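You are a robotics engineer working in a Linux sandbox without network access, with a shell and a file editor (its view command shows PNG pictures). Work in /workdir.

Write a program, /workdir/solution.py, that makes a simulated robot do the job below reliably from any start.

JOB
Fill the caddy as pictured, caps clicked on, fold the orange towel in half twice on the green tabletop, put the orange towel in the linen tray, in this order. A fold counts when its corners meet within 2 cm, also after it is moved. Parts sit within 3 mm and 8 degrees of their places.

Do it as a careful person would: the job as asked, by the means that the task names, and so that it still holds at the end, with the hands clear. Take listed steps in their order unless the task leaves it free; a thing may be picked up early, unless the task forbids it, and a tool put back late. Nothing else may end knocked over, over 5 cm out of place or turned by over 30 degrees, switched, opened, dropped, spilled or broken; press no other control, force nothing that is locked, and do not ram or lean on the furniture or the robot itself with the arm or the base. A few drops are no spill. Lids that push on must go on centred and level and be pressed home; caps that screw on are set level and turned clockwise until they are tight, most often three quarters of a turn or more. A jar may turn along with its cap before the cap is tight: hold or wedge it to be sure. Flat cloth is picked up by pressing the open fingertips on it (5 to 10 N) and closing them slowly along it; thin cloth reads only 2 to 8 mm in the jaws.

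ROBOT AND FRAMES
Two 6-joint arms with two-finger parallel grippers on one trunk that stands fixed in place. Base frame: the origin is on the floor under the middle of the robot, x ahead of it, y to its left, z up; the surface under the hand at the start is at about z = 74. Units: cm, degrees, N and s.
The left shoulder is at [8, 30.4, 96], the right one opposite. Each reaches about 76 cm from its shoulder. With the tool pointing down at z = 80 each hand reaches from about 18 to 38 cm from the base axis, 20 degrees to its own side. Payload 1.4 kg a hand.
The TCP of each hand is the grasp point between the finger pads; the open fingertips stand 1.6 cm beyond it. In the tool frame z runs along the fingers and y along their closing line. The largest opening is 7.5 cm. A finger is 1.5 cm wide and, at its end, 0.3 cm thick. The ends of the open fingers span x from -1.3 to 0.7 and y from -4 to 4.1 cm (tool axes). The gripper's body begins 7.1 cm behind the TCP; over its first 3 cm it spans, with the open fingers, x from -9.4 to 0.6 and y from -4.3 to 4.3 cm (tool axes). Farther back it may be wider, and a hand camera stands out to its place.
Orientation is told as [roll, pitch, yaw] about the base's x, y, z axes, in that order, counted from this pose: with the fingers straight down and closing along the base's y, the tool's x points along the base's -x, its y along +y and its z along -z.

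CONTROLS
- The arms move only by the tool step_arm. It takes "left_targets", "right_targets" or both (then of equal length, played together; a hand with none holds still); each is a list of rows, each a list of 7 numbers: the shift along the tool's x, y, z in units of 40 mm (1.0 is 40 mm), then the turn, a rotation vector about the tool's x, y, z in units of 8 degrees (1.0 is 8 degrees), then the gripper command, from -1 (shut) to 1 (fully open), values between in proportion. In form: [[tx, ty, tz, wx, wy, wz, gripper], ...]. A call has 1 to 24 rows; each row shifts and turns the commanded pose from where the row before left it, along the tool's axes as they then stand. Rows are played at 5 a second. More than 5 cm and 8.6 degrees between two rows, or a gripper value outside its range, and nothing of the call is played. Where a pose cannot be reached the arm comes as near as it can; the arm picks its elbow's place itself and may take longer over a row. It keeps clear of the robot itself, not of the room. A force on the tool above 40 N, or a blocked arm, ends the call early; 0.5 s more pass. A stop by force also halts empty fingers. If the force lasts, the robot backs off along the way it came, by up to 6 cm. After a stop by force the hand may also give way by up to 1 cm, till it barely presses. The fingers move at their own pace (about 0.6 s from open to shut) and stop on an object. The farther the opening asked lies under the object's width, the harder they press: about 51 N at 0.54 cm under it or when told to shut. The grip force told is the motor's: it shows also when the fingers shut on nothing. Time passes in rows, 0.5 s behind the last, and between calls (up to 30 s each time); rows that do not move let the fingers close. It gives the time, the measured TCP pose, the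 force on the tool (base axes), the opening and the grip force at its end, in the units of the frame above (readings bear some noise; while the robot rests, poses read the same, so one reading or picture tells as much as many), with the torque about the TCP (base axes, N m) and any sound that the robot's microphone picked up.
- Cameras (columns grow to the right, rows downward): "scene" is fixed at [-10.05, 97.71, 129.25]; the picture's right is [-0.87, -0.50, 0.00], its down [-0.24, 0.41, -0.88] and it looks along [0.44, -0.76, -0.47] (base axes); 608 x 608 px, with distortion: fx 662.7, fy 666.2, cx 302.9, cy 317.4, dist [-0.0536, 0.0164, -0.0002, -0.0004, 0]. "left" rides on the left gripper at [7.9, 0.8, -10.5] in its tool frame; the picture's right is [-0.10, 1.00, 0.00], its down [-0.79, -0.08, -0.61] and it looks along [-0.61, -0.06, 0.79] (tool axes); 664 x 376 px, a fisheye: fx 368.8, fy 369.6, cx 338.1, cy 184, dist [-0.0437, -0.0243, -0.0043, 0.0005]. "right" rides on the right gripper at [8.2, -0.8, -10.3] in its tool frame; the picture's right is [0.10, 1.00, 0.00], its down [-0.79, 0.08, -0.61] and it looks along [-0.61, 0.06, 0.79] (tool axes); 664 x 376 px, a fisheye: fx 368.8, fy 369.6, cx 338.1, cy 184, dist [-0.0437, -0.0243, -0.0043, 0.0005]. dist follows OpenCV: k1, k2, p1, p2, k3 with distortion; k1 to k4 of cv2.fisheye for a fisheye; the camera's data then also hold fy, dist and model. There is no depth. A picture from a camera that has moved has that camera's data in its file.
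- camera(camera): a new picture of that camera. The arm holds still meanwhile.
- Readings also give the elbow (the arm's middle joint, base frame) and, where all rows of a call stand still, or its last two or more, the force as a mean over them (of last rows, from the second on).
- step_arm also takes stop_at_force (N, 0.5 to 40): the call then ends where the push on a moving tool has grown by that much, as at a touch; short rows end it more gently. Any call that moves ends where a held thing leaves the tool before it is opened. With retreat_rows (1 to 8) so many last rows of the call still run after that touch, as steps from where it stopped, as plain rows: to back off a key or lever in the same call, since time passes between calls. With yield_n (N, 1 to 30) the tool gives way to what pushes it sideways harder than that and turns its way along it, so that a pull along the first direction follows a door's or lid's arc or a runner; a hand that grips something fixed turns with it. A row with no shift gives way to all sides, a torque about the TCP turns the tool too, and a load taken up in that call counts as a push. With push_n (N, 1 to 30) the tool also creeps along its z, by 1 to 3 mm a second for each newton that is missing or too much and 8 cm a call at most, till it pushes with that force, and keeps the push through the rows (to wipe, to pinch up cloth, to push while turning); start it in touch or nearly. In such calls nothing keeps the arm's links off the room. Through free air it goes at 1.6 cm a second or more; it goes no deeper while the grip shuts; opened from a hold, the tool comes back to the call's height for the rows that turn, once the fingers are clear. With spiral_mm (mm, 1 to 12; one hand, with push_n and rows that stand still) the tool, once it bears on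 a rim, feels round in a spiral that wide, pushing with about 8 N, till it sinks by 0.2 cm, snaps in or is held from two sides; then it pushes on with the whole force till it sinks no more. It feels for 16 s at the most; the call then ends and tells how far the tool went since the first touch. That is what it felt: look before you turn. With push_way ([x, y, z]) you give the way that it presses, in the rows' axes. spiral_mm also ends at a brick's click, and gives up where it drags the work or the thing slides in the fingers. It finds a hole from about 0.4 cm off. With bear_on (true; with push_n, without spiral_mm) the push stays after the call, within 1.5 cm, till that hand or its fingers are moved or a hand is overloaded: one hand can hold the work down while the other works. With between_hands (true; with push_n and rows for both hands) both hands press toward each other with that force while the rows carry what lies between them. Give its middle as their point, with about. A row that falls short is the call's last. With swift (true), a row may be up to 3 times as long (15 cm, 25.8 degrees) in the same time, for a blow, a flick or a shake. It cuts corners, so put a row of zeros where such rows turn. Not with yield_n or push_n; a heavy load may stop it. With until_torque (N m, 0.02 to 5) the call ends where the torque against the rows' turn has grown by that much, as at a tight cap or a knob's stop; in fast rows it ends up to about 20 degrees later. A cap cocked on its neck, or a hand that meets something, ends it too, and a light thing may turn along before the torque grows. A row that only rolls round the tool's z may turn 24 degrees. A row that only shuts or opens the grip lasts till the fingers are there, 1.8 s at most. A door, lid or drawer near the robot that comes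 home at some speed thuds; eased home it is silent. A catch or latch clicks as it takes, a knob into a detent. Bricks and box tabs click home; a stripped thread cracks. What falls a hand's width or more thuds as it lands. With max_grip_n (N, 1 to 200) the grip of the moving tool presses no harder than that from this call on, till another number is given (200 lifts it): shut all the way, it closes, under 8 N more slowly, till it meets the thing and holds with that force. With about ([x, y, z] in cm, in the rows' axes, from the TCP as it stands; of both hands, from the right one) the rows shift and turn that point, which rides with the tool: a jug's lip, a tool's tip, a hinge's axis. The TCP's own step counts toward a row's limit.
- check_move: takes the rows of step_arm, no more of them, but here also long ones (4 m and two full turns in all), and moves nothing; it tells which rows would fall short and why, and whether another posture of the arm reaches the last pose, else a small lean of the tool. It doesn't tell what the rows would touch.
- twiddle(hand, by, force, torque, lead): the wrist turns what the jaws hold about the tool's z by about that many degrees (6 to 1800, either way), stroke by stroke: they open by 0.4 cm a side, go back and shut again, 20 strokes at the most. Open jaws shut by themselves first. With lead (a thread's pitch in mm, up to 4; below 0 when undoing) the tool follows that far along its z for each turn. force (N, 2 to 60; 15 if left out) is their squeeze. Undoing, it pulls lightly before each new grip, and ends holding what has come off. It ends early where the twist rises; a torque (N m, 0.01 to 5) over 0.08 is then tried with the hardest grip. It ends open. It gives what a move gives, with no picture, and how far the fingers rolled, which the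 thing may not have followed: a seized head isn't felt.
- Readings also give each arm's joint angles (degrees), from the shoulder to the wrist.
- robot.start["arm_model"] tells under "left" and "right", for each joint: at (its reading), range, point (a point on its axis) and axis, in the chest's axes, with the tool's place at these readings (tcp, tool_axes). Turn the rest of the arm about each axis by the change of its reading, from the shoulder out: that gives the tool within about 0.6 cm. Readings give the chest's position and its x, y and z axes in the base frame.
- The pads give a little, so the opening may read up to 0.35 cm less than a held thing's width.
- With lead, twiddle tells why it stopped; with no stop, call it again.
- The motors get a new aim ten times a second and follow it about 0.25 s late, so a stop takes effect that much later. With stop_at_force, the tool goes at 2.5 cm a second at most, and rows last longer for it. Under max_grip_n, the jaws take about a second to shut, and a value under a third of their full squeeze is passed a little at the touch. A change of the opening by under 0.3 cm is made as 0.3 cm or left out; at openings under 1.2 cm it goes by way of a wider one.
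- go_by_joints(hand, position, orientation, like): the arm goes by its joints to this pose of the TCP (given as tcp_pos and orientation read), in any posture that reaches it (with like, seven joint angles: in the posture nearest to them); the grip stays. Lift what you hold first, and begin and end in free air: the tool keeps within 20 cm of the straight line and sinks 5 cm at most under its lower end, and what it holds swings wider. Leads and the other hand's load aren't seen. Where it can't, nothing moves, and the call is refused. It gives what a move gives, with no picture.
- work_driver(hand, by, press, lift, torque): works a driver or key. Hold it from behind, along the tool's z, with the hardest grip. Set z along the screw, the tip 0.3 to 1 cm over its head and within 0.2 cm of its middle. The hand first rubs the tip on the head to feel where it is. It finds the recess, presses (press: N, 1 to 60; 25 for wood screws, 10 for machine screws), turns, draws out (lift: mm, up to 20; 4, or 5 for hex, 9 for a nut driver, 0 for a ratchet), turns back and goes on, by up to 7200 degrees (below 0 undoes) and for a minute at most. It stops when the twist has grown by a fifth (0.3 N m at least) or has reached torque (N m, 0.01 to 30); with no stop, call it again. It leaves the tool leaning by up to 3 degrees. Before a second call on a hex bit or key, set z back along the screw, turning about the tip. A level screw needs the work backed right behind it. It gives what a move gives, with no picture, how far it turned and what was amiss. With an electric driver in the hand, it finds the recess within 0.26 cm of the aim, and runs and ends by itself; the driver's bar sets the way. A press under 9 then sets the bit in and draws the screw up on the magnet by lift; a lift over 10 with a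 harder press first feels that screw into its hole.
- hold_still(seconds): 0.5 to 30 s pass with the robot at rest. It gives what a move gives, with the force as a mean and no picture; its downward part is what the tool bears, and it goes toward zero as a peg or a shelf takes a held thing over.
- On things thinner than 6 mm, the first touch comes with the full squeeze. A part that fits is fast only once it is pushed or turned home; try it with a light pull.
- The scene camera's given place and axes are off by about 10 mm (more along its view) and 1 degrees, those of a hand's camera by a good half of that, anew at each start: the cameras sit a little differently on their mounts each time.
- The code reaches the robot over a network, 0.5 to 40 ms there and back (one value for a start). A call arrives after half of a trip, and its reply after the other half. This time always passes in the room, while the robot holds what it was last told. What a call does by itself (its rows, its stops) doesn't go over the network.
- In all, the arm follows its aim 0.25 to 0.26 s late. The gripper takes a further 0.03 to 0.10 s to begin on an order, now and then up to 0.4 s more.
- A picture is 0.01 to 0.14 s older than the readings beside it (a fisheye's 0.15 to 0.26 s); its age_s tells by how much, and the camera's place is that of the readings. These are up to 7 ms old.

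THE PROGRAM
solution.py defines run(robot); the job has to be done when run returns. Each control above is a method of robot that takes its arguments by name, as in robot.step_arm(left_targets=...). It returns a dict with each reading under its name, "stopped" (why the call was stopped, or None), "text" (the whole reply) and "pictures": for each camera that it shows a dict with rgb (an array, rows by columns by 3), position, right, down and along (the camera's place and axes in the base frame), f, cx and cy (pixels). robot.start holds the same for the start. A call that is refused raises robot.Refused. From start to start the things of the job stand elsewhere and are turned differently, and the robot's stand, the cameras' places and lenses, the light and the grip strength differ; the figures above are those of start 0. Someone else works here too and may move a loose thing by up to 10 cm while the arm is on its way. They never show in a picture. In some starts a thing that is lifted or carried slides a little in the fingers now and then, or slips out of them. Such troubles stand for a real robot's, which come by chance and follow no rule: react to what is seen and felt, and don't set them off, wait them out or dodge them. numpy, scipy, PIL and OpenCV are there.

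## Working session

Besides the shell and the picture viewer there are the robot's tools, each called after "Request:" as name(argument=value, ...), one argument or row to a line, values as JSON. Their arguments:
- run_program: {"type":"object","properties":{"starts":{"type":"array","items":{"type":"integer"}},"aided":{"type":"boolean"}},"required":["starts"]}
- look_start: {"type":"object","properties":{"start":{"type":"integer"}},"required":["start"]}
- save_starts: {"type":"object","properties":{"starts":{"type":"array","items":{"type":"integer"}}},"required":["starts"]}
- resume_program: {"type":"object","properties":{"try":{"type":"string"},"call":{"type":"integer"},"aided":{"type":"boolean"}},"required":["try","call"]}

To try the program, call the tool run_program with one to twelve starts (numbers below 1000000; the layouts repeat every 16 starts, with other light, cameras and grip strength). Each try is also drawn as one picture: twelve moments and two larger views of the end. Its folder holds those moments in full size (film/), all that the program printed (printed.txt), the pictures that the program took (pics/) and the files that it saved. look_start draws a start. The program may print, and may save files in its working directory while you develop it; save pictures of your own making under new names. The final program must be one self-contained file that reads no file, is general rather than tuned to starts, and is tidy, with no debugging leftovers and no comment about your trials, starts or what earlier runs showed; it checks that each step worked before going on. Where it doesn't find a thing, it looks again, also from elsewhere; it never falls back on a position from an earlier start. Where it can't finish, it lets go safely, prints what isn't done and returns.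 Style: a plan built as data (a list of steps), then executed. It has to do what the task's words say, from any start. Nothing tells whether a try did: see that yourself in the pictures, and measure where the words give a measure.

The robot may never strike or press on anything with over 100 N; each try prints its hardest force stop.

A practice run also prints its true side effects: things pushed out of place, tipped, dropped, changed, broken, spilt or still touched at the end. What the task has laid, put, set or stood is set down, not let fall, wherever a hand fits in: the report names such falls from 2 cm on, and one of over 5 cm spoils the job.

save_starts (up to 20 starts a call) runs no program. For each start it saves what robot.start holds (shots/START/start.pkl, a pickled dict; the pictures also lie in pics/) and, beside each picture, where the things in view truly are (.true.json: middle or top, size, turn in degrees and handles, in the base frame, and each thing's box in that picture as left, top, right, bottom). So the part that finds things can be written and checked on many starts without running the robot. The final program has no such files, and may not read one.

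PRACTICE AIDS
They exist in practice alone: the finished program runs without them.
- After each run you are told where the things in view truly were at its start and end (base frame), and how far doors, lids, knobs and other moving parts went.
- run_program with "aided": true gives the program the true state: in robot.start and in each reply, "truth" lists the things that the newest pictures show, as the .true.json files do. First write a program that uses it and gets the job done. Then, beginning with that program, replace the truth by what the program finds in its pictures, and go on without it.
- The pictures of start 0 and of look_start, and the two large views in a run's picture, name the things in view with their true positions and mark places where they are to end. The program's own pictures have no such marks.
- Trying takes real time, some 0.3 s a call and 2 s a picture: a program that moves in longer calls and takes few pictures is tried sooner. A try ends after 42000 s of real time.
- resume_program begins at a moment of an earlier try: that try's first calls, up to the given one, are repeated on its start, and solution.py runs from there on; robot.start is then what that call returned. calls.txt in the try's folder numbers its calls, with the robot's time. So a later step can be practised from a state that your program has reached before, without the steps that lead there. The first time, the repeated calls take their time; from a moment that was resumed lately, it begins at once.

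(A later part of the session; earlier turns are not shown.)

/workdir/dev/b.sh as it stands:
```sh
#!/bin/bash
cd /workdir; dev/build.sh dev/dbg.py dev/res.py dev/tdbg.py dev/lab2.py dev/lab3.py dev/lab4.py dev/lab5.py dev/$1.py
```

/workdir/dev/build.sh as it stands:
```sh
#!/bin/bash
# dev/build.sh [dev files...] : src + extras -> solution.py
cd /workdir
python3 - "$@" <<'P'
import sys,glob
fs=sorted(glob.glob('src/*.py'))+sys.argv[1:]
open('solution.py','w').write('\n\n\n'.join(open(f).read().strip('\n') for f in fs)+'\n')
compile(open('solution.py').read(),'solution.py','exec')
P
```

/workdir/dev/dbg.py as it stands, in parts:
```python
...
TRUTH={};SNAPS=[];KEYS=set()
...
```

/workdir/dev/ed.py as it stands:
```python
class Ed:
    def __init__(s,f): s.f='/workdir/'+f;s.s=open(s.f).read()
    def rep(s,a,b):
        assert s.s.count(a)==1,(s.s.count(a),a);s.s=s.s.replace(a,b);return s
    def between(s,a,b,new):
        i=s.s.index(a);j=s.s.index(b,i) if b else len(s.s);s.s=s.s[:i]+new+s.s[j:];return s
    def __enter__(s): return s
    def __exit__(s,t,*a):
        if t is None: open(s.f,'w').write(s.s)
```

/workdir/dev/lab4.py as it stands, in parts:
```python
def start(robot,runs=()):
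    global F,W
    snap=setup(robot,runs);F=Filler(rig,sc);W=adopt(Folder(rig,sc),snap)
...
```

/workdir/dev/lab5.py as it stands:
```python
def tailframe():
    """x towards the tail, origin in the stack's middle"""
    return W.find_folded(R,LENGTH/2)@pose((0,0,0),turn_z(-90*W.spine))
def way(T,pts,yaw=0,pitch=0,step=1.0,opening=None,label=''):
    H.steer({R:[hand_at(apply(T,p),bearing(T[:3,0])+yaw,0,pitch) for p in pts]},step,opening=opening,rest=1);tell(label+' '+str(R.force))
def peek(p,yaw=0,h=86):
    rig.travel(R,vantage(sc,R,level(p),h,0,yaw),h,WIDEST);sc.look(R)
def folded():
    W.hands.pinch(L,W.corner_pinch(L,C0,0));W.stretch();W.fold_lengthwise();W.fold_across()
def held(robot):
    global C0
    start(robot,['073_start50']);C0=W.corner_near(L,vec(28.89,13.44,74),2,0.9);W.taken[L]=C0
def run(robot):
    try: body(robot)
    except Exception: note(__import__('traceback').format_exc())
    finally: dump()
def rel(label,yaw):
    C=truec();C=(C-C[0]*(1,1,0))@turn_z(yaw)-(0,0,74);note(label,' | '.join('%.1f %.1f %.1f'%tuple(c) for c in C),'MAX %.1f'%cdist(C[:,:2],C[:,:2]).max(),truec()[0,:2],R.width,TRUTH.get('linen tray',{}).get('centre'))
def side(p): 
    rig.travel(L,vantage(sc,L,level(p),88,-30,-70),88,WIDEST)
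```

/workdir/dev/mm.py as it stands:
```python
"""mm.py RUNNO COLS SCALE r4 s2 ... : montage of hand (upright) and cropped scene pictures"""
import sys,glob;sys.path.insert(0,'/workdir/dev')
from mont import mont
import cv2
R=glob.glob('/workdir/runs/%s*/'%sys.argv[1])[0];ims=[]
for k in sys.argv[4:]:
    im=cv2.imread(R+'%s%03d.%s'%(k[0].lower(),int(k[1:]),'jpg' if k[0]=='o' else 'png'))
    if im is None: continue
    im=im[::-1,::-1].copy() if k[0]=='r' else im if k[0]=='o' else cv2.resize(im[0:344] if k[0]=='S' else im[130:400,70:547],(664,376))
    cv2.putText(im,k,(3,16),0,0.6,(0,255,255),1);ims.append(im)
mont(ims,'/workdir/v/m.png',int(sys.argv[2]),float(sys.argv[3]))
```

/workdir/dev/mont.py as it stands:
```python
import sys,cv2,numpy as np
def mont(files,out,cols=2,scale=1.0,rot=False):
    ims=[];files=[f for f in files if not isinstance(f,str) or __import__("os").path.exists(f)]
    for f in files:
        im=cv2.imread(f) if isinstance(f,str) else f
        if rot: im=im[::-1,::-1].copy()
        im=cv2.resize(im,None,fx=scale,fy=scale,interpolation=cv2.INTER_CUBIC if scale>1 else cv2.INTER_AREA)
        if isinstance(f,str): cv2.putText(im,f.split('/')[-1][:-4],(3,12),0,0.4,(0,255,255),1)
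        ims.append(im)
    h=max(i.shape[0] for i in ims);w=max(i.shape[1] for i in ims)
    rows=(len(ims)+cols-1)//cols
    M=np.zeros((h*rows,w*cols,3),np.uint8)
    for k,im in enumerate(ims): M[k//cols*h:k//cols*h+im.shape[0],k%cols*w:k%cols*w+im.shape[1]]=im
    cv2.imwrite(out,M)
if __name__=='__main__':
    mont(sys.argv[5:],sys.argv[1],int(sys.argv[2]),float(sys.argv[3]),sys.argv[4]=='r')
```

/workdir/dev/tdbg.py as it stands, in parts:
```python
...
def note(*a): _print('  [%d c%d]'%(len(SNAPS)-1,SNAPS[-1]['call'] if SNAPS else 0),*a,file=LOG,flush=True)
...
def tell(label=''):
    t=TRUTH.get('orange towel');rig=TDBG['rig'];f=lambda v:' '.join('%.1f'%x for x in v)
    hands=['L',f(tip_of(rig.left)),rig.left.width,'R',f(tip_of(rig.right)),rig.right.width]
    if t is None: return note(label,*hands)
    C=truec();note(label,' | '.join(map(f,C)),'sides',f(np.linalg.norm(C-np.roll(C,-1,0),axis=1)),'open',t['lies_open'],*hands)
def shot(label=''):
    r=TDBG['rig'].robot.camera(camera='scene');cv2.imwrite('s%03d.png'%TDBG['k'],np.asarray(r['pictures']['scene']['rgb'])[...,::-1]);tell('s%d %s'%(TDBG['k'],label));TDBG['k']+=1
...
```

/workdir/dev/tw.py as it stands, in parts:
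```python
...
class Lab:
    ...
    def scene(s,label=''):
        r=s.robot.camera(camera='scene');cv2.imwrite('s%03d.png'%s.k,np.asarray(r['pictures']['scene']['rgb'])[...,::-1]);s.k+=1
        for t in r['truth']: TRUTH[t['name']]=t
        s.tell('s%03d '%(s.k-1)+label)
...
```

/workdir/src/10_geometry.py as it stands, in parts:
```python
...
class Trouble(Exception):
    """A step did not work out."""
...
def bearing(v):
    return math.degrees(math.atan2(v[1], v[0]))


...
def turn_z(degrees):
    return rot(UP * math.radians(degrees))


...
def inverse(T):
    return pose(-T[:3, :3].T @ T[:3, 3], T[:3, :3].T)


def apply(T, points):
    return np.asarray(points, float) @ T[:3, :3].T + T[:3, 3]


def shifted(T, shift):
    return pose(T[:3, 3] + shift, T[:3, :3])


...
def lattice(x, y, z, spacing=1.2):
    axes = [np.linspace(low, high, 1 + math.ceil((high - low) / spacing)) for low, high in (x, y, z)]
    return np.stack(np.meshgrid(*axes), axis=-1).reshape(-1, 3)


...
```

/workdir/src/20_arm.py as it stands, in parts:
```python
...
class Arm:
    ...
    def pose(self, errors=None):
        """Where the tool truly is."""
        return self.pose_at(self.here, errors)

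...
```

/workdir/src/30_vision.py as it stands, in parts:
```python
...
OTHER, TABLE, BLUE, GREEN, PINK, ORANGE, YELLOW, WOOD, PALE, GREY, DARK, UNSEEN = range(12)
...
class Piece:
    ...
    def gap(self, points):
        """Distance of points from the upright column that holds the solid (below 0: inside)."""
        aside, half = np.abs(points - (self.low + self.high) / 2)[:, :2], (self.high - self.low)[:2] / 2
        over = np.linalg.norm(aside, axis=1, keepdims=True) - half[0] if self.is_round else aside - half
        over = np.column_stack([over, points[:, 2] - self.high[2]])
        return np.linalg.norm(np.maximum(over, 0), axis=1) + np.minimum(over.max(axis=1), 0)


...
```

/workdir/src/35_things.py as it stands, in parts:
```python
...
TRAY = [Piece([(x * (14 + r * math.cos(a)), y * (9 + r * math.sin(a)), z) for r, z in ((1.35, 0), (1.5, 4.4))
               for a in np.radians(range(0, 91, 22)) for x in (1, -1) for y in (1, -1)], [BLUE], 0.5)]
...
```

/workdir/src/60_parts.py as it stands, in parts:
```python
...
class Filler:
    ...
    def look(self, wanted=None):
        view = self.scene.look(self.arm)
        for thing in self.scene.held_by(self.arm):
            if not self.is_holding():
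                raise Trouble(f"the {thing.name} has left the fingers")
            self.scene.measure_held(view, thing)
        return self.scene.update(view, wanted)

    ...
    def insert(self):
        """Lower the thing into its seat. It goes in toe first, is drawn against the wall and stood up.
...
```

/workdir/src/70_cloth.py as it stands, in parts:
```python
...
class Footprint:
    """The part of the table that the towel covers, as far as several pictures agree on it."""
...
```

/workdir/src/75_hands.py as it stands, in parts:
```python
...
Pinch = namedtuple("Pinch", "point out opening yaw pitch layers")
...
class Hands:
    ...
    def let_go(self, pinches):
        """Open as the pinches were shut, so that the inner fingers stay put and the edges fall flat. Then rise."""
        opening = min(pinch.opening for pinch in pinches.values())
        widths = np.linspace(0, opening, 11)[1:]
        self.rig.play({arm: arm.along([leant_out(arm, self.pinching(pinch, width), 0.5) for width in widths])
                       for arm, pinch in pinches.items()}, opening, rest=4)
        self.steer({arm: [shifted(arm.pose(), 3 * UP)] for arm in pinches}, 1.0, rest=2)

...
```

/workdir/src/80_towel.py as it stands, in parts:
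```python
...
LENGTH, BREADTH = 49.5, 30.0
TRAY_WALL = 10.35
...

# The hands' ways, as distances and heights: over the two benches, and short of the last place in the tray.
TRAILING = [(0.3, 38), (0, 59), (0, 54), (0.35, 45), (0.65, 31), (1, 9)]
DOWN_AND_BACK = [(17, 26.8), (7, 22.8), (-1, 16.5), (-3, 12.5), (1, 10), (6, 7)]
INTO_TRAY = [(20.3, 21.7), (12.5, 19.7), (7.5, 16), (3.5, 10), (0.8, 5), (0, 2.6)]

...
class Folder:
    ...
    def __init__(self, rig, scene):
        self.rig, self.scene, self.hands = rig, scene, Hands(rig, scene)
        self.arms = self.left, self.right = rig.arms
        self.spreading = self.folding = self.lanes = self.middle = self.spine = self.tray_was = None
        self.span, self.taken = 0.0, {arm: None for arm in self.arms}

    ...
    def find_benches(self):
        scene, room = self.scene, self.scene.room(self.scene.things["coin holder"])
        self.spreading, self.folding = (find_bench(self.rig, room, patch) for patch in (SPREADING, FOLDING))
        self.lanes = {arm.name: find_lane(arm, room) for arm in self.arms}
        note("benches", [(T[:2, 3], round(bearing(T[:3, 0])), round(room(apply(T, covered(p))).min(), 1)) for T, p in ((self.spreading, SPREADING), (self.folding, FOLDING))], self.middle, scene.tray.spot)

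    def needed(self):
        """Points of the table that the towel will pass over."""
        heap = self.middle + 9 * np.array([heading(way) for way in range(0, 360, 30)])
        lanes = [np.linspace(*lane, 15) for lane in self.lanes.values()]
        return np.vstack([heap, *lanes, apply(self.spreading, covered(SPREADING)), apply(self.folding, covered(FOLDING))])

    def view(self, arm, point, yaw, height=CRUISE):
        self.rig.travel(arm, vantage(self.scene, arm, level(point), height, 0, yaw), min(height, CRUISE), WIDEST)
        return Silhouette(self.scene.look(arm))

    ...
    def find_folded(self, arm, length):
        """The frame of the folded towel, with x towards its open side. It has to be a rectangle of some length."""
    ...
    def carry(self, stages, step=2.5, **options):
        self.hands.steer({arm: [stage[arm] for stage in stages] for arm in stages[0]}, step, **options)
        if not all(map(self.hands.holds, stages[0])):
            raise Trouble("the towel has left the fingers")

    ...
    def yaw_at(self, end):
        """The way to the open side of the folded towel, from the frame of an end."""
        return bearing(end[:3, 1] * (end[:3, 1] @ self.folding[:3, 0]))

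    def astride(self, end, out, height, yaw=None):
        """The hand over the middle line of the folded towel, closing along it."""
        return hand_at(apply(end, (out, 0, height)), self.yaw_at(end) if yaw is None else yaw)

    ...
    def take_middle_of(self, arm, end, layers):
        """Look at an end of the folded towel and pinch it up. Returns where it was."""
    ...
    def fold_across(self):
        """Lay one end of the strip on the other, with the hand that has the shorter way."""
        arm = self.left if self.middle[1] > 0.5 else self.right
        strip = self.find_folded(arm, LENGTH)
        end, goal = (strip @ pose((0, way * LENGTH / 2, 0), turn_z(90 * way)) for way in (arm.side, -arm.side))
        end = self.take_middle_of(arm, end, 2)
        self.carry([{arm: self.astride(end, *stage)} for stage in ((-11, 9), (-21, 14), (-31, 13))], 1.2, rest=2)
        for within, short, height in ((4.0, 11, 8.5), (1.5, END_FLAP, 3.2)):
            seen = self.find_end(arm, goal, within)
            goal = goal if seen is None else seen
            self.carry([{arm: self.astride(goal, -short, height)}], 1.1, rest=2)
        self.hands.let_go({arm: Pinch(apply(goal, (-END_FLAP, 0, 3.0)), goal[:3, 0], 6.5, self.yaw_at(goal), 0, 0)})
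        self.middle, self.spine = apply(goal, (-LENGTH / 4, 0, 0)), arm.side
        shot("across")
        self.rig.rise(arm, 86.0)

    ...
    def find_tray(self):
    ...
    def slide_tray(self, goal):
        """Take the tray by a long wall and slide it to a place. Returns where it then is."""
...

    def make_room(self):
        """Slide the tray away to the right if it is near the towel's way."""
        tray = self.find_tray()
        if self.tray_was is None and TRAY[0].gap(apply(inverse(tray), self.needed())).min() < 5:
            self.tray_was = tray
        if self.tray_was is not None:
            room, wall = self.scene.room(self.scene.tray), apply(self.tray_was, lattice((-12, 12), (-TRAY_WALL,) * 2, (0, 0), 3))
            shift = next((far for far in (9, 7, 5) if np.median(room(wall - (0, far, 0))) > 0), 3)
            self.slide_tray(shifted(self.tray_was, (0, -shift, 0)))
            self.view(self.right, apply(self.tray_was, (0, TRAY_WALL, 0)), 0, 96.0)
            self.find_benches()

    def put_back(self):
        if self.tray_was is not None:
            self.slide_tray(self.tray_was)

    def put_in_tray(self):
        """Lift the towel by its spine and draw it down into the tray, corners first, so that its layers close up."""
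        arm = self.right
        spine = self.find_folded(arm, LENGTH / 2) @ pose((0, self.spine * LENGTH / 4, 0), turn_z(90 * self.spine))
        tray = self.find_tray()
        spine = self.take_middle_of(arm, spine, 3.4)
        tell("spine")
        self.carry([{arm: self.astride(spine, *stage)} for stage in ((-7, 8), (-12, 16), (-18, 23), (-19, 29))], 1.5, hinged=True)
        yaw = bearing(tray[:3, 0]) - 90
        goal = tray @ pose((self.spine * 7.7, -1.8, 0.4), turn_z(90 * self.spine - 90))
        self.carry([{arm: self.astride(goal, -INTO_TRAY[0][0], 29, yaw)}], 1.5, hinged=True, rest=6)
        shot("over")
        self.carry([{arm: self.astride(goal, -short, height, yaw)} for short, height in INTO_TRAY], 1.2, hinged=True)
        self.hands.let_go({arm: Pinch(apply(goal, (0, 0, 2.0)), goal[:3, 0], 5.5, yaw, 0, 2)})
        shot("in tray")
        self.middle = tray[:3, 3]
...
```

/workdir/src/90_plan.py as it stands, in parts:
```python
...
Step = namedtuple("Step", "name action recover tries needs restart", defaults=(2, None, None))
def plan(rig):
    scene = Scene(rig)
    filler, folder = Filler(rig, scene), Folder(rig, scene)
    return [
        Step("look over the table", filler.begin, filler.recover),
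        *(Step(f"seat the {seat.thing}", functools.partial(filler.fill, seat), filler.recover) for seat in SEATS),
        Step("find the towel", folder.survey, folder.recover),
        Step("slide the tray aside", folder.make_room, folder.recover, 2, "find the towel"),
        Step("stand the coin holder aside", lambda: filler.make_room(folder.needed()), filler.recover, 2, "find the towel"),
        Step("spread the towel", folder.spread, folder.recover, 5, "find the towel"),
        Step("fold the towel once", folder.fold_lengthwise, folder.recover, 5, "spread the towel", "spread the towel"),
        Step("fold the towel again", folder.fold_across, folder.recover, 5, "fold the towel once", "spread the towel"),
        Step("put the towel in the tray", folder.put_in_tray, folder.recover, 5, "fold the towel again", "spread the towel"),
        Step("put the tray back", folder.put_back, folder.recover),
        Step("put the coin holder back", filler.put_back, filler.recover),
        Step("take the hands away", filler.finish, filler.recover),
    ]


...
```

View /workdir/v/m.png

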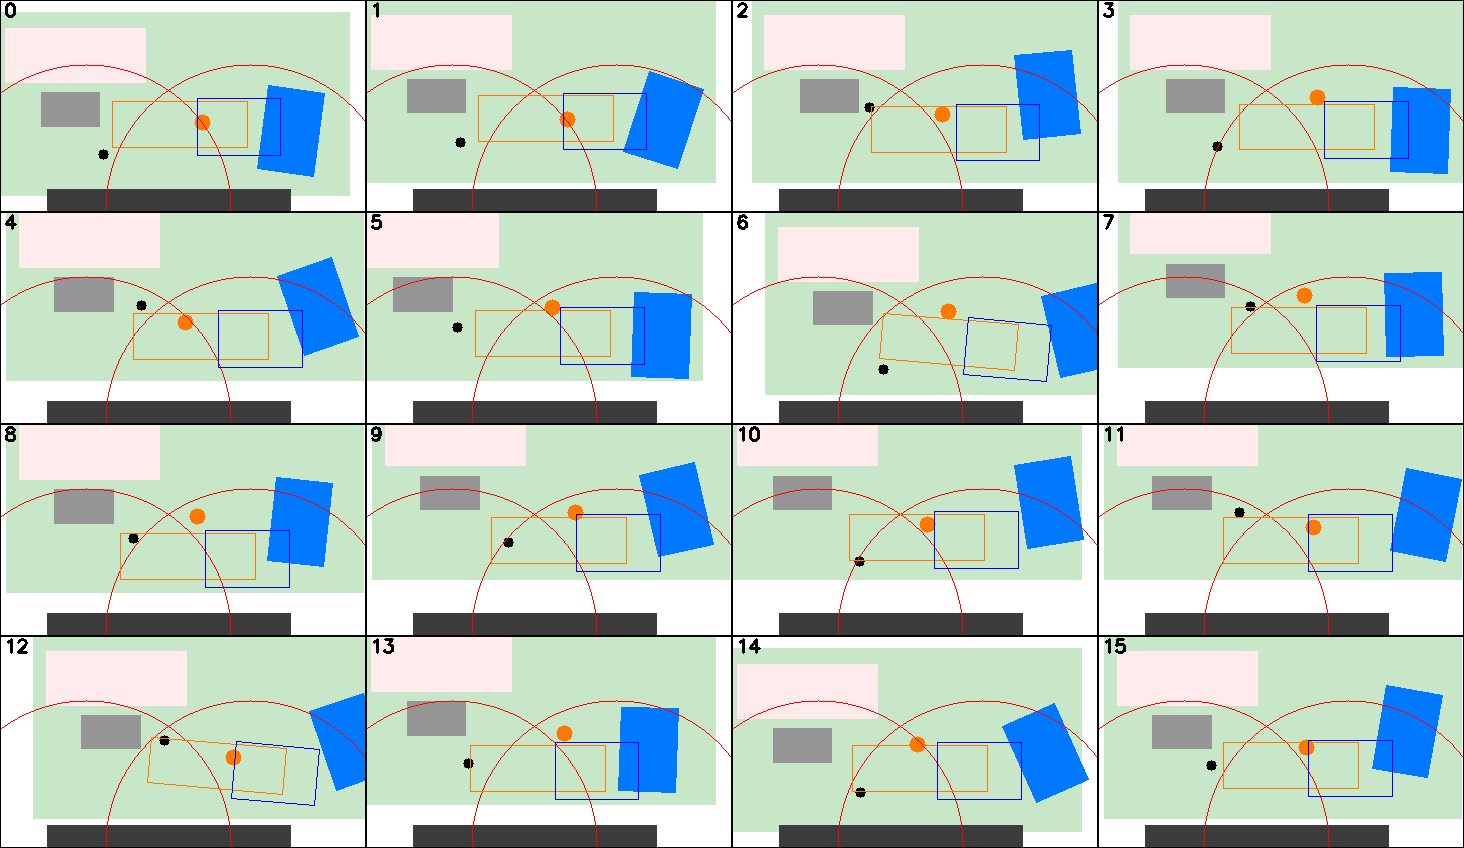

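```bash
cd /workdir && cp src/80_towel.py dev/80_towel_v3.py && python3 - <<'EOF'
import sys;sys.path.insert(0,'dev')
from ed import Ed
with Ed('src/80_towel.py') as e:
    e.rep('''# The hands' ways, as distances and heights: over the two benches, and short of the last place in the tray.''','''# The hands' ways, as distances and heights: along a lane, over the folding bench, and from the tray's middle.''')
    e.rep('''INTO_TRAY = [(20.3, 21.7), (12.5, 19.7), (7.5, 16), (3.5, 10), (0.8, 5), (0, 2.6)]''','''INTO_TRAY = [(-22, 7.5), (-14, 7.5), (-6, 7.5), (0, 6), (4, 4.5), (8, 3)]''')
    e.rep("self.middle = self.spine = self.tray_was","self.middle = self.tray_was")
    e.rep('''        """Lay one end of the strip on the other, with the hand that has the shorter way."""
        arm = self.left if self.middle[1] > 0.5 else self.right
''','''        """Lay the right end of the strip on its left end."""
        arm = self.right
''')
    e.rep("self.middle, self.spine = apply(goal, (-LENGTH / 4, 0, 0)), arm.side","self.middle = apply(goal, (-LENGTH / 4, 0, 0))")
    a=e.s.index("    def make_room(self):")
    e.s=e.s[:a]+'''    def make_room(self):
        """Slide the tray away to the right if it is near the towel's way."""
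        tray = self.find_tray()
        self.tray_was = tray if self.tray_was is None else self.tray_was
        if TRAY[0].gap(apply(inverse(tray), self.needed())).min() < 5:
            room, wall = self.scene.room(self.scene.tray), apply(self.tray_was, lattice((-12, 12), (-TRAY_WALL,) * 2, (0, 0), 3))
            shift = next((far for far in (9, 7, 5) if np.median(room(wall - (0, far, 0))) > 0), 3)
            self.slide_tray(shifted(self.tray_was, (0, -shift, 0)))
            self.view(self.right, apply(self.tray_was, (0, TRAY_WALL, 0)), 0, 96.0)
            self.find_benches()

    def put_back(self):
        self.slide_tray(self.tray_was)

    def put_in_tray(self):
        """Turn the tray's end to the towel and draw the towel in over the rim, so that it never hangs and its layers stay put."""
        arm = self.right
        spine = self.find_folded(arm, LENGTH / 2) @ pose((0, -LENGTH / 4, 0), turn_z(-90))
        tray = self.slide_tray(spine @ pose((22, 0, 0)))
        self.take_middle_of(arm, spine, 3.4)
        tell("spine")
        self.carry([{arm: self.astride(tray, *stage)} for stage in INTO_TRAY], 1.0, rest=1)
        self.hands.let_go({arm: Pinch(apply(tray, (INTO_TRAY[-1][0], 0, 2.4)), tray[:3, 0], 5.5, self.yaw_at(tray), 0, 2)})
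        shot("in tray")
        self.middle = tray[:3, 3]
        self.scene.tray.colours |= 1 << ORANGE
        lying = apply(inverse(tray), Footprint([self.view(arm, self.middle, 0, 96.0)]).points)
        note("lying", lying.min(axis=0), lying.max(axis=0))
        if (np.abs(lying[:, :2]) < (17.5, 12.5)).all(axis=1).mean() < 0.95:
            raise Trouble("the towel hangs over the tray's rim")
'''
with Ed('src/90_plan.py') as e:
    e.rep('Step("put the tray back", folder.put_back, folder.recover),','Step("put the tray back", folder.put_back, folder.recover, 2, "slide the tray aside"),')
EOF
cat dev/tdbg.py dev/res.py | head -80; sed -n 1,270p src/40_scene.py
```

```text
TDBG={'n':0,'k':0,'obj':None}
class Counted:
    def __init__(s,robot): s.r=robot
    def __getattr__(s,name):
        f=getattr(s.r,name)
        if name in('start','Refused'): return f
        def g(**k):
            TDBG['n']+=1;r=f(**k)
            for t in r.get('truth') or []: TRUTH[t['name']]=t
            return r
        return g
_snapshot=snapshot
def snapshot(sc):
    d=_snapshot(sc);d['call']=TDBG['n']+1;o=TDBG['obj']
    if o is not None:
        d['state']={k:copy.deepcopy({a.name:x and tuple(x) for a,x in v.items()} if k=='taken' else v) for k,v in vars(o).items() if k not in('rig','scene','hands','left','right','arms')}
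    return d
def note(*a): _print('  [%d c%d]'%(len(SNAPS)-1,SNAPS[-1]['call'] if SNAPS else 0),*a,file=LOG,flush=True)
def truec(): return np.array(TRUTH['orange towel']['own_corners'])
def tell(label=''):
    t=TRUTH.get('orange towel');rig=TDBG['rig'];f=lambda v:' '.join('%.1f'%x for x in v)
    hands=['L',f(tip_of(rig.left)),rig.left.width,'R',f(tip_of(rig.right)),rig.right.width]
    if t is None: return note(label,*hands)
    C=truec();note(label,' | '.join(map(f,C)),'sides',f(np.linalg.norm(C-np.roll(C,-1,0),axis=1)),'open',t['lies_open'],*hands)
def shot(label=''):
    r=TDBG['rig'].robot.camera(camera='scene');cv2.imwrite('s%03d.png'%TDBG['k'],np.asarray(r['pictures']['scene']['rgb'])[...,::-1]);tell('s%d %s'%(TDBG['k'],label));TDBG['k']+=1
def begin(robot,runs=()):
    """a fresh rig, or the state of the snapshot that the try is resumed from"""
    if len(robot.start.get('pictures') or ())>1:
        rig=Rig(Counted(robot));TDBG['rig']=rig;return rig,Scene(rig),None
    if not robot.start.get('pictures'):
        rig,sc,snap=resumed(robot,[RESUME[:2]]);rig.robot=Counted(robot);TDBG['rig']=rig;TDBG['n']=RESUME[2]
        for a in rig.arms: a.read(robot.start);a.restart(a.q);a.adrift=True;a.opening=a.width
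        for a in rig.arms: rig.rise(a,a.pose()[2,3]+3)
        for t in snap['truth']: TRUTH[t['name']]=t
        return rig,sc,snap
    name,pic=next(iter(robot.start['pictures'].items()))
    def unlike(run,i): return np.abs(cv2.imread('/workdir/runs/%s/r%03d.png'%(run,i))[...,::-1].astype(float)-pic['rgb']).mean()
    close=[(run,i) for run in runs for i,s in enumerate(pickle.load(open('/workdir/runs/%s/snaps.pkl'%run,'rb'))) if norm(vec(*s['pic']['position'])-pic['position'])<0.3]
    rig,sc,snap=resumed(robot,[min(close,key=lambda e:unlike(*e))]);rig.robot=Counted(robot);TDBG['rig']=rig;TDBG['n']=snap.get('call',0)
    for t in snap['truth']: TRUTH[t['name']]=t
    return rig,sc,snap
def adopt(obj,snap):
    TDBG['obj']=obj
    for k,v in (snap or {}).get('state',{}).items(): setattr(obj,k,{getattr(obj.rig,a):x and Corner(*x) for a,x in v.items()} if k=='taken' else v)
    return obj
def resumed(robot,runs):
    class F: start=pickle.load(open('/workdir/shots/0/start.pkl','rb'))
    rig=Rig(F);sc=Scene(rig);rig.robot=robot
    name,pic=next(iter((robot.start.get('pictures') or {0:{'position':0}}).items()))
    allsn=[(norm(vec(*s['pic']['position'])-pic['position']),run,i,s) for run,i in runs for s in [pickle.load(open('/workdir/runs/%s/snaps.pkl'%run,'rb'))[i]]]
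    d,run,i,snap=min(allsn,key=lambda e:e[0]);note('resumed',run,i,d)
    n=len(snap['mean']);sc.mean[:n]=snap['mean'];sc.cov[:n,:n]=snap['cov']
    for a in rig.arms: vars(a).update(copy.deepcopy(snap['arms'][a.name]))
    for n,(h,o,pl,se) in snap['things'].items():
        t=sc.things[n];t.holder=None if h is None else sc.things.get(h) or getattr(rig,h);t.offset=o;t.placed=pl;t.seated=se
    if 'bare' in snap: sc.bare=np.unpackbits(snap['bare'])[:sc.bare.size].reshape(sc.bare.shape)>0
    return rig,sc,snap
# ---------------------------------------------------------------- where things are

class Scene:
    """A Kalman filter over both arms' errors and the spots of the things on the table, and a map of the bare table."""

    MAP = lattice((0, 90), (-80, 80), (TABLE_Z, TABLE_Z), 1.0).reshape(161, 91, 3)

    def __init__(self, rig):
        self.rig, self.things = rig, job_things()
        self.caddy, self.tray = self.things["caddy"], self.things["tray"]
        self.bare, size = np.zeros(self.MAP.shape[:2], bool), len(Arm.ERRORS)
        self.mean = np.r_[Arm.ERRORS, Arm.ERRORS, np.zeros(3 * len(self.things))]
        self.cov = np.diag(np.r_[Arm.SPREADS, Arm.SPREADS, np.ones(3 * len(self.things))] ** 2)
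        for i, arm in enumerate(rig.arms):
            arm.index, arm.errors = np.arange(size) + i * size, self.mean[i * size:(i + 1) * size]
        for i, thing in enumerate(self.things.values()):
            first = 2 * size + 3 * i
            thing.index, thing.spot = np.arange(3) + first, self.mean[first:first + 3]

    def look(self, arm):
        """A new picture from a hand's camera, with that hand's fingers masked."""
        view = View(self.rig.robot.camera(camera=arm.name)["pictures"][arm.name])
        local, kept = arm.index[15:], math.exp(-arm.travelled / 45)
        self.mean[local] *= kept
        self.cov[local] *= kept
        self.cov[:, local] *= kept
        self.cov[local, local] += (1 - kept ** 2) * Arm.SPREADS[15:] ** 2
        view.arm, view.pose, arm.travelled = arm, arm.camera(), 0.0
        fingers = finger_shape(round(max(arm.width, 0.0), 2))
        if arm.width > 3 and not self.held_by(arm):
            self.measure_fingers(view, fingers)
        robot = view.cover(fingers, arm.pose(), 5) | view.facing(FURNITURE[:1])
        view.labels[robot & view.showing(1 << DARK | 1 << GREY)] = UNSEEN
        view.labels[view.cover(fingers, arm.pose(), 1)] = UNSEEN
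        steep = np.linalg.norm(self.MAP - view.eye, axis=2) < 2 * (view.eye[2] - TABLE_Z)
        lying = all(hand.width > 3 for hand in self.rig.arms)
        self.bare |= steep & view.showing(1 << TABLE | lying << ORANGE, view.labels_at(view.project(self.MAP)))
        return view

    def room(self, without=None):
        """A function that tells how far points lie inside the bare table, with one thing thought away."""
        free = ndimage.binary_fill_holes(ndimage.binary_opening(self.bare, np.ones((5, 5))))
        gaps = ndimage.distance_transform_edt(free) - ndimage.distance_transform_edt(~free) + 0.5 - free
        for thing in self.things.values():
            if thing.found and thing.holder is None and thing is not without:
                local = apply(inverse(thing.pose()), self.MAP.reshape(-1, 3))
                gaps = np.min([gaps] + [piece.gap(local - 9 * UP).reshape(gaps.shape) for piece in thing.shape[:2]], axis=0)

        def inside(points):
            cells = np.moveaxis(points - self.MAP[0, 0], -1, 0)[1::-1]
            return ndimage.map_coordinates(gaps, cells, order=1, mode="nearest")
        return inside

    def held_by(self, arm):
        return [thing for thing in self.things.values() if thing.holder is arm]

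    def rates(self, view, where, index):
        """How the pose at which something appears in a picture changes with the state."""
        H, seen = np.zeros((6, len(self.mean))), where()
        for i in np.r_[view.arm.index, index].astype(int):
            self.mean[i] += 0.01
            H[:, i] = difference(view.pose @ inverse(view.arm.camera()) @ where(), seen) / 0.01
            self.mean[i] -= 0.01
        return H

    def correct(self, view, H, spread, step, information):
        """Take in a fitted pose, which lies a step from the expected one."""
        prior = np.linalg.inv(spread)
        gain = self.cov @ H.T @ prior
        self.mean += gain @ step
        self.cov -= gain @ (spread - np.linalg.inv(prior + information)) @ gain.T
        view.pose = view.arm.camera()

    def measure_fingers(self, view, fingers):
        tool, H = view.arm.pose(), self.rates(view, view.arm.pose, [])
        spread = H @ self.cov @ H.T + np.linalg.inv(stiffness(0.12, 0.5))
        reach = 40 if spread[0, 0] > 0.1 else 10
        fit = fit_outline(view, fingers, tool, np.linalg.inv(spread), reach=reach, against_dark=True)
        if fit.good(35, 0.5):
            self.correct(view, H, spread, difference(fit.pose, tool), fit.information)

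    def spread_of(self, view, thing):
        """The rates of a thing's apparent pose, and its covariance."""
        base = thing
        while isinstance(base.holder, Thing):
            base = base.holder
        H = self.rates(view, thing.pose, base.index)
        sight, size = thing.pose()[:3, 3] - view.eye, 2 * max(piece.radius for piece in thing.shape)
        noise = np.linalg.inv(stiffness(0.03, 0.25 + 5 / size) if base is thing else stiffness(0.15, 2.5))
        noise[:3, :3] += np.outer(sight, sight) * (0.004 + 0.001 * norm(sight) / size) ** 2
        return H, H @ self.cov @ H.T + noise

    def around(self, view, thing):
        """The other things that may hide a part of this one."""
        middle = apply(thing.pose(), (0, 0, thing.height / 2))
        reach = max(piece.radius for piece in thing.shape) + 7
        return [(other.shape, other.pose()) for other in self.things.values() if other.found and other is not thing
                and norm(cross(other.pose()[:3, 3] - middle, unit(middle - view.eye))) < reach + 8 * other.large]

    def forget(self, thing, spot, shift=3.0, turn=15.0):
        """Start a thing's spot afresh."""
        thing.spot[:] = spot
        self.cov[thing.index] = self.cov[:, thing.index] = 0
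        self.cov[thing.index, thing.index] = vec(shift, shift, turn) ** 2

    def measure(self, view, thing, start=None, share=0.6):
        """Fit a thing's outline from where it is expected, or from another start. Returns the fit, if it is sound."""
        expected = thing.pose()
        if not view.inside(view.project(apply(expected, (0, 0, thing.height / 2))), -25 - 20 * thing.height - 200 * thing.large):
            return None
        H, spread = self.spread_of(view, thing)
        prior, others = np.linalg.inv(spread), self.around(view, thing)
        fit = fit_outline(view, thing.shape, expected if start is None else start, prior, others,
                          reach=10, centre=expected)
        step = difference(fit.pose, expected)
        inner = view.cover(thing.shape, fit.pose, -2) & (view.labels != UNSEEN)
        for shape, place in others:
            if norm(place[:3, 3] - view.eye) < norm(expected[:3, 3] - view.eye) + 4 and shape is not CADDY:
                inner &= ~view.cover(shape, place)
        filled = view.showing(thing.colours)[inner].sum() / max(inner.sum(), 1)
        enough = 0.4 * len(outline(view, thing.shape, fit.pose, others, whole=True)[0])
        surprise = step @ prior @ step
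        glimpsed = start is None and thing.found and fit.good(30, 0.75) and surprise < 20
        if not (glimpsed or fit.good(max(12, min(enough, 110)), share)) or filled < 0.7 or surprise > 40:
            return None
        self.correct(view, H, spread, step, fit.information)
        return fit

    def find(self, view, thing, roam=0.0):
        """Look for a loose thing where it is expected, then round about. One that was moved gets a new spot."""
        doubt = 0.0
        if thing.found:
            doubt = math.sqrt(np.trace(self.spread_of(view, thing)[1][:2, :2]))
            if doubt < 1.2 and self.measure(view, thing, share=0.7):
                return True
            centre, reach = thing.spot.copy(), max(roam, 1.5 + 3 * doubt)
        else:
            centre, reach = view.on_level(view.centre, TABLE_Z), 45.0
        old = self.mean.copy(), self.cov.copy()
        spots = self.candidates(view, thing, centre, reach)
        if doubt > 1.2 and thing.large:
            spots += sorted(centre + lattice((-6, 6), (-6, 6), (0, 0), 1.5), key=lambda spot: norm(spot - centre))
        for spot in spots:
            spot[2] = thing.spot[2] + wrap(spot[2] - thing.spot[2], thing.period or 1e-6)
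            if thing.found and self.measure(view, thing, on_table(*spot)):
                return True
        for spot in spots if not thing.found or (roam and doubt < 1.2) else []:
            self.forget(thing, spot)
            if self.measure(view, thing, share=0.68):
                thing.put_on(None, None)
                return True
            self.mean[:], self.cov = old[0], old[1].copy()
        thing.hints += [] if thing.found else spots[:2]
        return False

    def in_plain_sight(self, view, thing):
        """Whether nearly all of a thing would show in a picture."""
        points = np.vstack([piece.corners[::5] for piece in thing.shape])
        eye_level = norm(thing.pose()[:3, 3] - view.eye)
        mask = view.labels == UNSEEN
        for shape, place in self.around(view, thing):
            if norm(place[:3, 3] - view.eye) < eye_level + 3 and shape is not CADDY:
                mask = mask | view.cover(shape, place)
        pixels = view.project(apply(thing.pose(), points))
        hidden = view.sample(mask.astype(np.float32), pixels[None]).ravel() > 0
        return eye_level < 48 and (view.inside(pixels, 4) & ~hidden).mean() > 0.9

    def candidates(self, view, thing, centre, reach):
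        if thing is self.tray:
            return search(view, TRAY, centre, reach, np.arange(-90, 90, 8), 0.9)
        if thing is not self.caddy:
            yaws = np.arange(0, thing.period or 1, 10)
            return [spot for spot in search(view, thing.rough, centre, reach, yaws) if self.may_lie_at(spot)]
        rings = [(vec(*RINGS[name]), spot[:2]) for name, colour in COLOURS.items()
                 for spot in search(view, ring_shape(colour), centre, reach + 8, [0], 0.4)]
        pairs = []
        for (a, seen_a), (b, seen_b) in itertools.combinations(rings, 2):
            if norm(a - b) > 1 and abs(norm(seen_a - seen_b) / norm(a - b) - 1) < 0.17:
                yaw = bearing(seen_a - seen_b) - bearing(a - b)
                pairs.append((-norm(a - b), vec(*((seen_a + seen_b) / 2 - turn_z(yaw)[:2, :2] @ (a + b) / 2), yaw)))
        return [spot for _, spot in sorted(pairs, key=lambda pair: pair[0])][:5]

    def may_lie_at(self, spot):
        """Loose things lie between the robot and the picture board, whose drawings are not to be taken for them."""
        x, y, _ = apply(inverse(self.caddy.pose()), (*spot[:2], TABLE_Z))
        return self.caddy.found and spot[0] > 12 and -34 < x < 8.5 and -50 < y < 30

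    def update(self, view, wanted=None):
        """Find or refresh the loose things in a picture: the large ones, then with those masked the small ones."""
        seen, things = set(), list(self.things.values())
        for group in [things[:5]] + [[thing] for thing in things[5:]]:
            for thing in group:
                if thing.holder is None and thing.name != "coin" and (thing is not self.tray or view.arm is self.rig.right):
                    due = thing.found and self.in_plain_sight(view, thing)
                    if self.find(view, thing, 14.0 if due or thing is wanted else 0.0):
                        seen.add(thing)
                    elif due and self.shows_table(view, thing):
                        thing.lose()
                elif thing.seated and thing.name.endswith("bottle") and self.measure(view, thing, share=0.7):
                    seen.add(thing)
            for thing in group:
                if thing.found:
                    self.mask(view, thing)
        return seen

    def mask(self, view, thing):
        """Blank a thing out of a picture, but for what stands before it."""
        T, own = thing.pose(), np.zeros(view.labels.shape, bool)
        for colours in {piece.colours for piece in thing.shape}:
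            own |= view.cover([piece for piece in thing.shape if piece.colours == colours], T, 2) & view.showing(colours or thing.colours)
        for shape, place in self.around(view, thing):
            if norm(place[:3, 3] - view.eye) < norm(T[:3, 3] - view.eye) + 6 * (thing is self.caddy) and shape is not CADDY:
                own &= ~view.cover(shape, place, 3)
        view.labels[own] = UNSEEN

    def glance(self):
        """Take hints of where missing things may be from the room's camera."""
        view = View(self.rig.robot.camera(camera="scene")["pictures"]["scene"])
        for thing in self.things.values():
            if thing.found:
                self.mask(view, thing)
        for thing in self.things.values():
            if not thing.found and thing.holder is None and thing is not self.tray:
                thing.hints += self.candidates(view, thing, vec(40, 25), 45.0)[:2]

    def shows_table(self, view, thing):
        """Whether there is bare table where a thing should surely be."""
        sure = np.trace(self.spread_of(view, thing)[1][:2, :2]) < 0.5
        return sure and (view.labels[view.cover(thing.shape, thing.pose())] == TABLE).mean() > 0.7

    def refit(self, view, thing, about, prior):
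        """The pose of a thing that may be off the table, fitted about one of its points, or None."""
        others, expected = self.around(view, thing), thing.pose()
        if thing.name == "soap":
            view = copy.copy(view)
            white = view.cover(CADDY, self.caddy.pose(), 3) & view.showing(self.things["soap"].colours)
            beside = white & ~view.cover(thing.shape, expected, 10)
            if beside.sum() > 300:
                plain = white & (cv2.blur(view.creamy, (3, 3)) < np.median(view.creamy[beside]) + 0.2)
                view.labels = np.where(plain, OTHER, view.labels)
            others = [([piece.painted(OTHER) for piece in shape] if shape is CADDY else shape, T) for shape, T in others]
        shape = [piece.moved(-about) for piece in thing.shape]
        if thing.name == "brush":
            shape[1] = shape[1].painted(WOOD, YELLOW, ORANGE, OTHER)
        for reach in (12, 30):
            fit = fit_outline(view, shape, expected @ pose(about), prior, others, reach=reach)
            if fit.good(12, 0.55):
                return fit.pose @ pose(-about)
        return None

    def measure_held(self, view, thing):
        """Refit how a thing sits in the fingers. Returns whether it showed."""
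        tool = view.arm.pose()
        axes = np.kron(np.eye(2), tool[:3, :3])
        prior = axes @ stiffness((0.3, 0.1, 0.3), (1.5, 4, 0.7 if thing.period else 2)) @ axes.T
        seen = self.refit(view, thing, apply(inverse(thing.offset), PAD), prior)
        if seen is not None:
            thing.offset = inverse(tool) @ seen
        return seen is not None

    def measure_seated(self, view, thing):
        """Refit how a thing sits on another. Returns whether it showed."""
        if thing.name == "brush":
            wood = view.showing(1 << WOOD | 1 << YELLOW | 1 << ORANGE)
            inside, around = (wood & view.cover(thing.shape[1:], thing.pose(), grow) for grow in (3, 25))
            return inside.sum() > max(150, 0.9 * around.sum())
        seen = self.refit(view, thing, vec(0, 0, thing.height / 2), stiffness(0.25, 5))
        if seen is not None:
            thing.offset = inverse(thing.holder.pose()) @ seen
        return seen is not None
```

```bash
cd /workdir && cat > dev/e45.py <<'EOF'
def body(robot):
    start(robot,['074_start50']);arm=R
    spine = W.find_folded(arm, LENGTH / 2) @ pose((0, -LENGTH / 4, 0), turn_z(-90));y=bearing(spine[:3,0]);rel('start',y)
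    tray=W.slide_tray(spine@pose((22,0,0)))
    spine=W.take_middle_of(arm,spine,3.4);rel('spine',y)
    for st in ([(-22,7.5),(-14,9),(-7,11)],[(-5,11.5)],[(-3,12)],[(-1,11.5)],[(2,9)],[(5,6),(8,3.0)]):
        W.carry([{arm:W.astride(tray,x,h)} for x,h in st],1.0,rest=1);sc.look(R);rel(str(st),y)
    H.let_go({arm: Pinch(apply(tray, (8, 0, 2.4)), tray[:3, 0], 5.5, W.yaw_at(tray), 0, 2)});sc.look(R);rel('let go',y)
    sc.tray.colours |= 1 << ORANGE
    lying = apply(inverse(tray), Footprint([W.view(arm, tray[:3,3], 0, 96.0)]).points);note("lying", lying.min(axis=0), lying.max(axis=0))
    W.put_back();rel('back',y+90);note(W.tray_was[:2,3],TRUTH['orange towel'],TRUTH['linen tray'])
EOF
dev/b.sh e45
```

```text
(no output)
```

Request:
resume_program(
  try="074_start50",
  call=532,
  aided=true,
)

```text
start 50: the program ran to its end; ended at 1045 s after 47 calls; force stops 0; side effects: none; picture: runs/077_start50/film.png
truly, at the start (base frame, cm): shampoo bottle middle [30.0, 36.7, 79.1], turned -24.0 degrees; shower gel bottle middle [41.6, -1.2, 79.1], turned 56.0 degrees; conditioner bottle middle [23.8, 22.1, 79.1], turned -7.0 degrees; tooth mug middle [32.0, 49.7, 77.5], turned -137.0 degrees; guest soap middle [34.2, 7.7, 75.1], turned 158.0 degrees; small nail brush middle [37.7, 32.1, 75.2], turned 124.0 degrees; shower coin middle [45.4, 11.8, 75.8], turned -110.0 degrees; blue bottle cap middle [33.5, 42.7, 75.0], turned -45.0 degrees; green bottle cap middle [35.9, 16.7, 75.0], turned -14.0 degrees; pink bottle cap middle [27.6, 28.6, 75.0], turned 55.0 degrees; orange towel middle [43.0, -15.5, 76.2], its own corners [[39.0, -11.4, 74.2], [54.1, -17.4, 74.3], [50.9, -25.7, 75.2], [30.7, -9.9, 74.3]], 25% lying open; green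 tabletop top [52.0, -11.0, 74.0], turned 90.0 degrees; kit basket top [50.5, -45.3, 74.4], turned -84.0 degrees; token holder middle [45.6, 11.7, 74.7], turned -110.0 degrees; shower caddy middle [50.0, 26.5, 75.7], turned -90.0 degrees; leaflet middle [70.8, 21.8, 87.3], turned -82.0 degrees
truly, at the end (base frame, cm): shampoo bottle middle [53.2, 33.7, 79.9], turned -34.0 degrees; shower gel bottle middle [53.2, 27.6, 79.9], turned 86.0 degrees; conditioner bottle middle [53.3, 21.3, 79.9], turned -9.0 degrees; tooth mug middle [46.9, 34.3, 78.3], turned -156.0 degrees; guest soap middle [46.8, 28.2, 75.9], turned -90.0 degrees; small nail brush middle [46.8, 21.5, 76.1], turned -90.0 degrees; shower coin middle [53.4, 16.8, 76.1], turned -90.0 degrees; blue bottle cap middle [53.2, 33.7, 84.9], turned -6.0 degrees; green bottle cap middle [53.2, 27.6, 84.9], turned -4.0 degrees; pink bottle cap middle [53.3, 21.3, 84.9], turned 95.0 degrees; orange towel middle [50.6, -45.3, 75.7], its own corners [[38.6, -39.8, 74.7], [39.0, -38.6, 77.4], [37.5, -39.3, 76.0], [39.0, -39.4, 75.4]], 26% lying open; green tabletop top [52.0, -11.0, 74.0], turned 90.0 degrees; kit basket top [50.3, -45.3, 74.4], turned -85.0 degrees; linen tray middle [50.3, -45.3, 76.2], turned -85.0 degrees; token holder middle [41.6, 43.2, 74.7], turned -110.0 degrees; shower caddy middle [49.9, 26.5, 75.7], turned -90.0 degrees
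```

```bash
cd /workdir; cat runs/077_start50/log.txt | cut -c1-900; python3 dev/mm.py 077 3 0.7 r3 r4 r5 r6 r7 r8 r9 r10 r11 r12 r13
```

```text
  [-1 c0] resumed 074_start50 11 0.009999999999999787
  [0 c534] rectangle [37.88  3.43 74.  ] [ 0.19 -0.98  0.  ] (27.062653435626157, 18.132678304786804) 0.8059612376648602
  [0 c534] start 0.0 0.0 0.3 | 1.0 1.4 3.2 | -0.7 0.7 1.6 | 0.5 0.7 1.1 MAX 1.8 [40.8 15.4] 7.37 None
  [1 c536] tray [ 51.5  -53.46] 6.647612511595014 [ 44.44 -30.32] -78.99646209883649 [50.2, -54.2, 76.2]
  [1 c536] tray wall 0.3
  [2 c544] tray [ 44.71 -30.21] -78.73939101489864 [ 44.44 -30.32] -78.99646209883649 [43.9, -30.8, 76.2]
  [3 c546] end right [40.24 -8.72] 61 34 [array([-0.49, -0.16,  0.25]), array([7.36, 7.59, 7.89])]
  [3 c546] pinched right [39.28 -3.35] 11 0 1.03
  [3 c546] spine 0.0 0.0 0.3 | 0.9 1.5 3.1 | -0.7 0.7 1.7 | 0.5 0.7 1.1 MAX 1.7 [40.5 15.5] 1.03 [43.9, -30.8, 76.2]
  [4 c554] [(-22, 7.5), (-14, 9), (-7, 11)] 0.0 0.0 0.3 | 0.4 1.4 2.4 | -0.7 0.7 1.4 | 0.5 0.6 0.9 MAX 1.4 [45.3 -5.8] 1.03 [43.9, -30.8, 76.2]
  [5 c556] [(-5, 11.5)] 0.0 0.0 0.3 | 0.1 1.4 2.5 | -0.7 0.7 0.9 | 0.6 0.6 0.9 MAX 1.4 [45.8 -8.3] 1.03 [43.9, -30.8, 76.2]
  [6 c558] [(-3, 12)] 0.0 0.0 0.3 | -1.1 1.5 5.0 | -1.1 0.8 2.1 | -0.2 0.5 2.2 MAX 1.9 [ 46.4 -11.5] 1.03 [43.9, -30.8, 76.2]
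  [7 c560] [(-1, 11.5)] 0.0 0.0 0.7 | 0.2 1.2 3.5 | -0.6 0.5 2.9 | 0.5 0.3 1.5 MAX 1.2 [ 47.5 -15.6] 1.03 [43.9, -30.8, 76.2]
  [8 c562] [(2, 9)] 0.0 0.0 0.7 | 0.2 1.2 3.5 | -0.6 0.5 2.9 | 0.4 0.3 1.5 MAX 1.2 [ 47.5 -15.6] 1.03 [43.9, -30.8, 76.2]
  [9 c564] [(5, 6), (8, 3.0)] 0.0 0.0 0.7 | 0.5 1.0 3.5 | -0.9 0.5 2.1 | 0.5 0.3 1.4 MAX 1.5 [ 48.2 -18.3] 1.03 [43.9, -30.8, 76.2]
  [10 c567] let go 0.0 0.0 0.7 | 0.5 1.1 3.4 | -1.0 0.6 2.1 | 0.4 0.4 1.4 MAX 1.6 [ 48.3 -18.7] 5.47 [43.9, -30.8, 76.2]
  [11 c569] lying [-13.1   -8.02   0.  ] [14.45  9.83  0.  ]
  [12 c571] tray [ 44.77 -30.24] -78.80522995704487 [ 51.51 -44.79] 7.036568411639919 [43.9, -30.8, 76.2]
  [12 c571] tray wall 0.3
  [13 c579] tray [ 51.33 -44.65] 6.156464932625027 [ 51.51 -44.79] 7.036568411639919 [50.3, -45.3, 76.2]
  [13 c579] back 0.0 0.0 0.7 | 0.6 1.1 3.4 | -1.0 0.7 2.0 | 0.5 0.3 1.4 MAX 1.7 [ 38.6 -39.8] 7.49 [50.3, -45.3, 76.2]
  [13 c579] [ 51.51 -44.79] {'name': 'orange towel', 'centre': [50.6, -45.3, 75.7], 'corners': [[37.5, -39.3, 76.0], [40.1, -54.2, 75.1], [62.3, -51.9, 76.1], [62.4, -37.6, 76.0]], 'top_z': 78.2, 'own_corners': [[38.6, -39.8, 74.7], [39.0, -38.6, 77.4], [37.5, -39.3, 76.0], [39.0, -39.4, 75.4]], 'lies_open': 0.26} {'name': 'linen tray', 'centre': [50.3, -45.3, 76.2], 'size': [21.0, 31.0, 4.5], 'yaw': -85.0, 'tilt': 0, 'foot_top_z': [74.0, 78.5]}
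```

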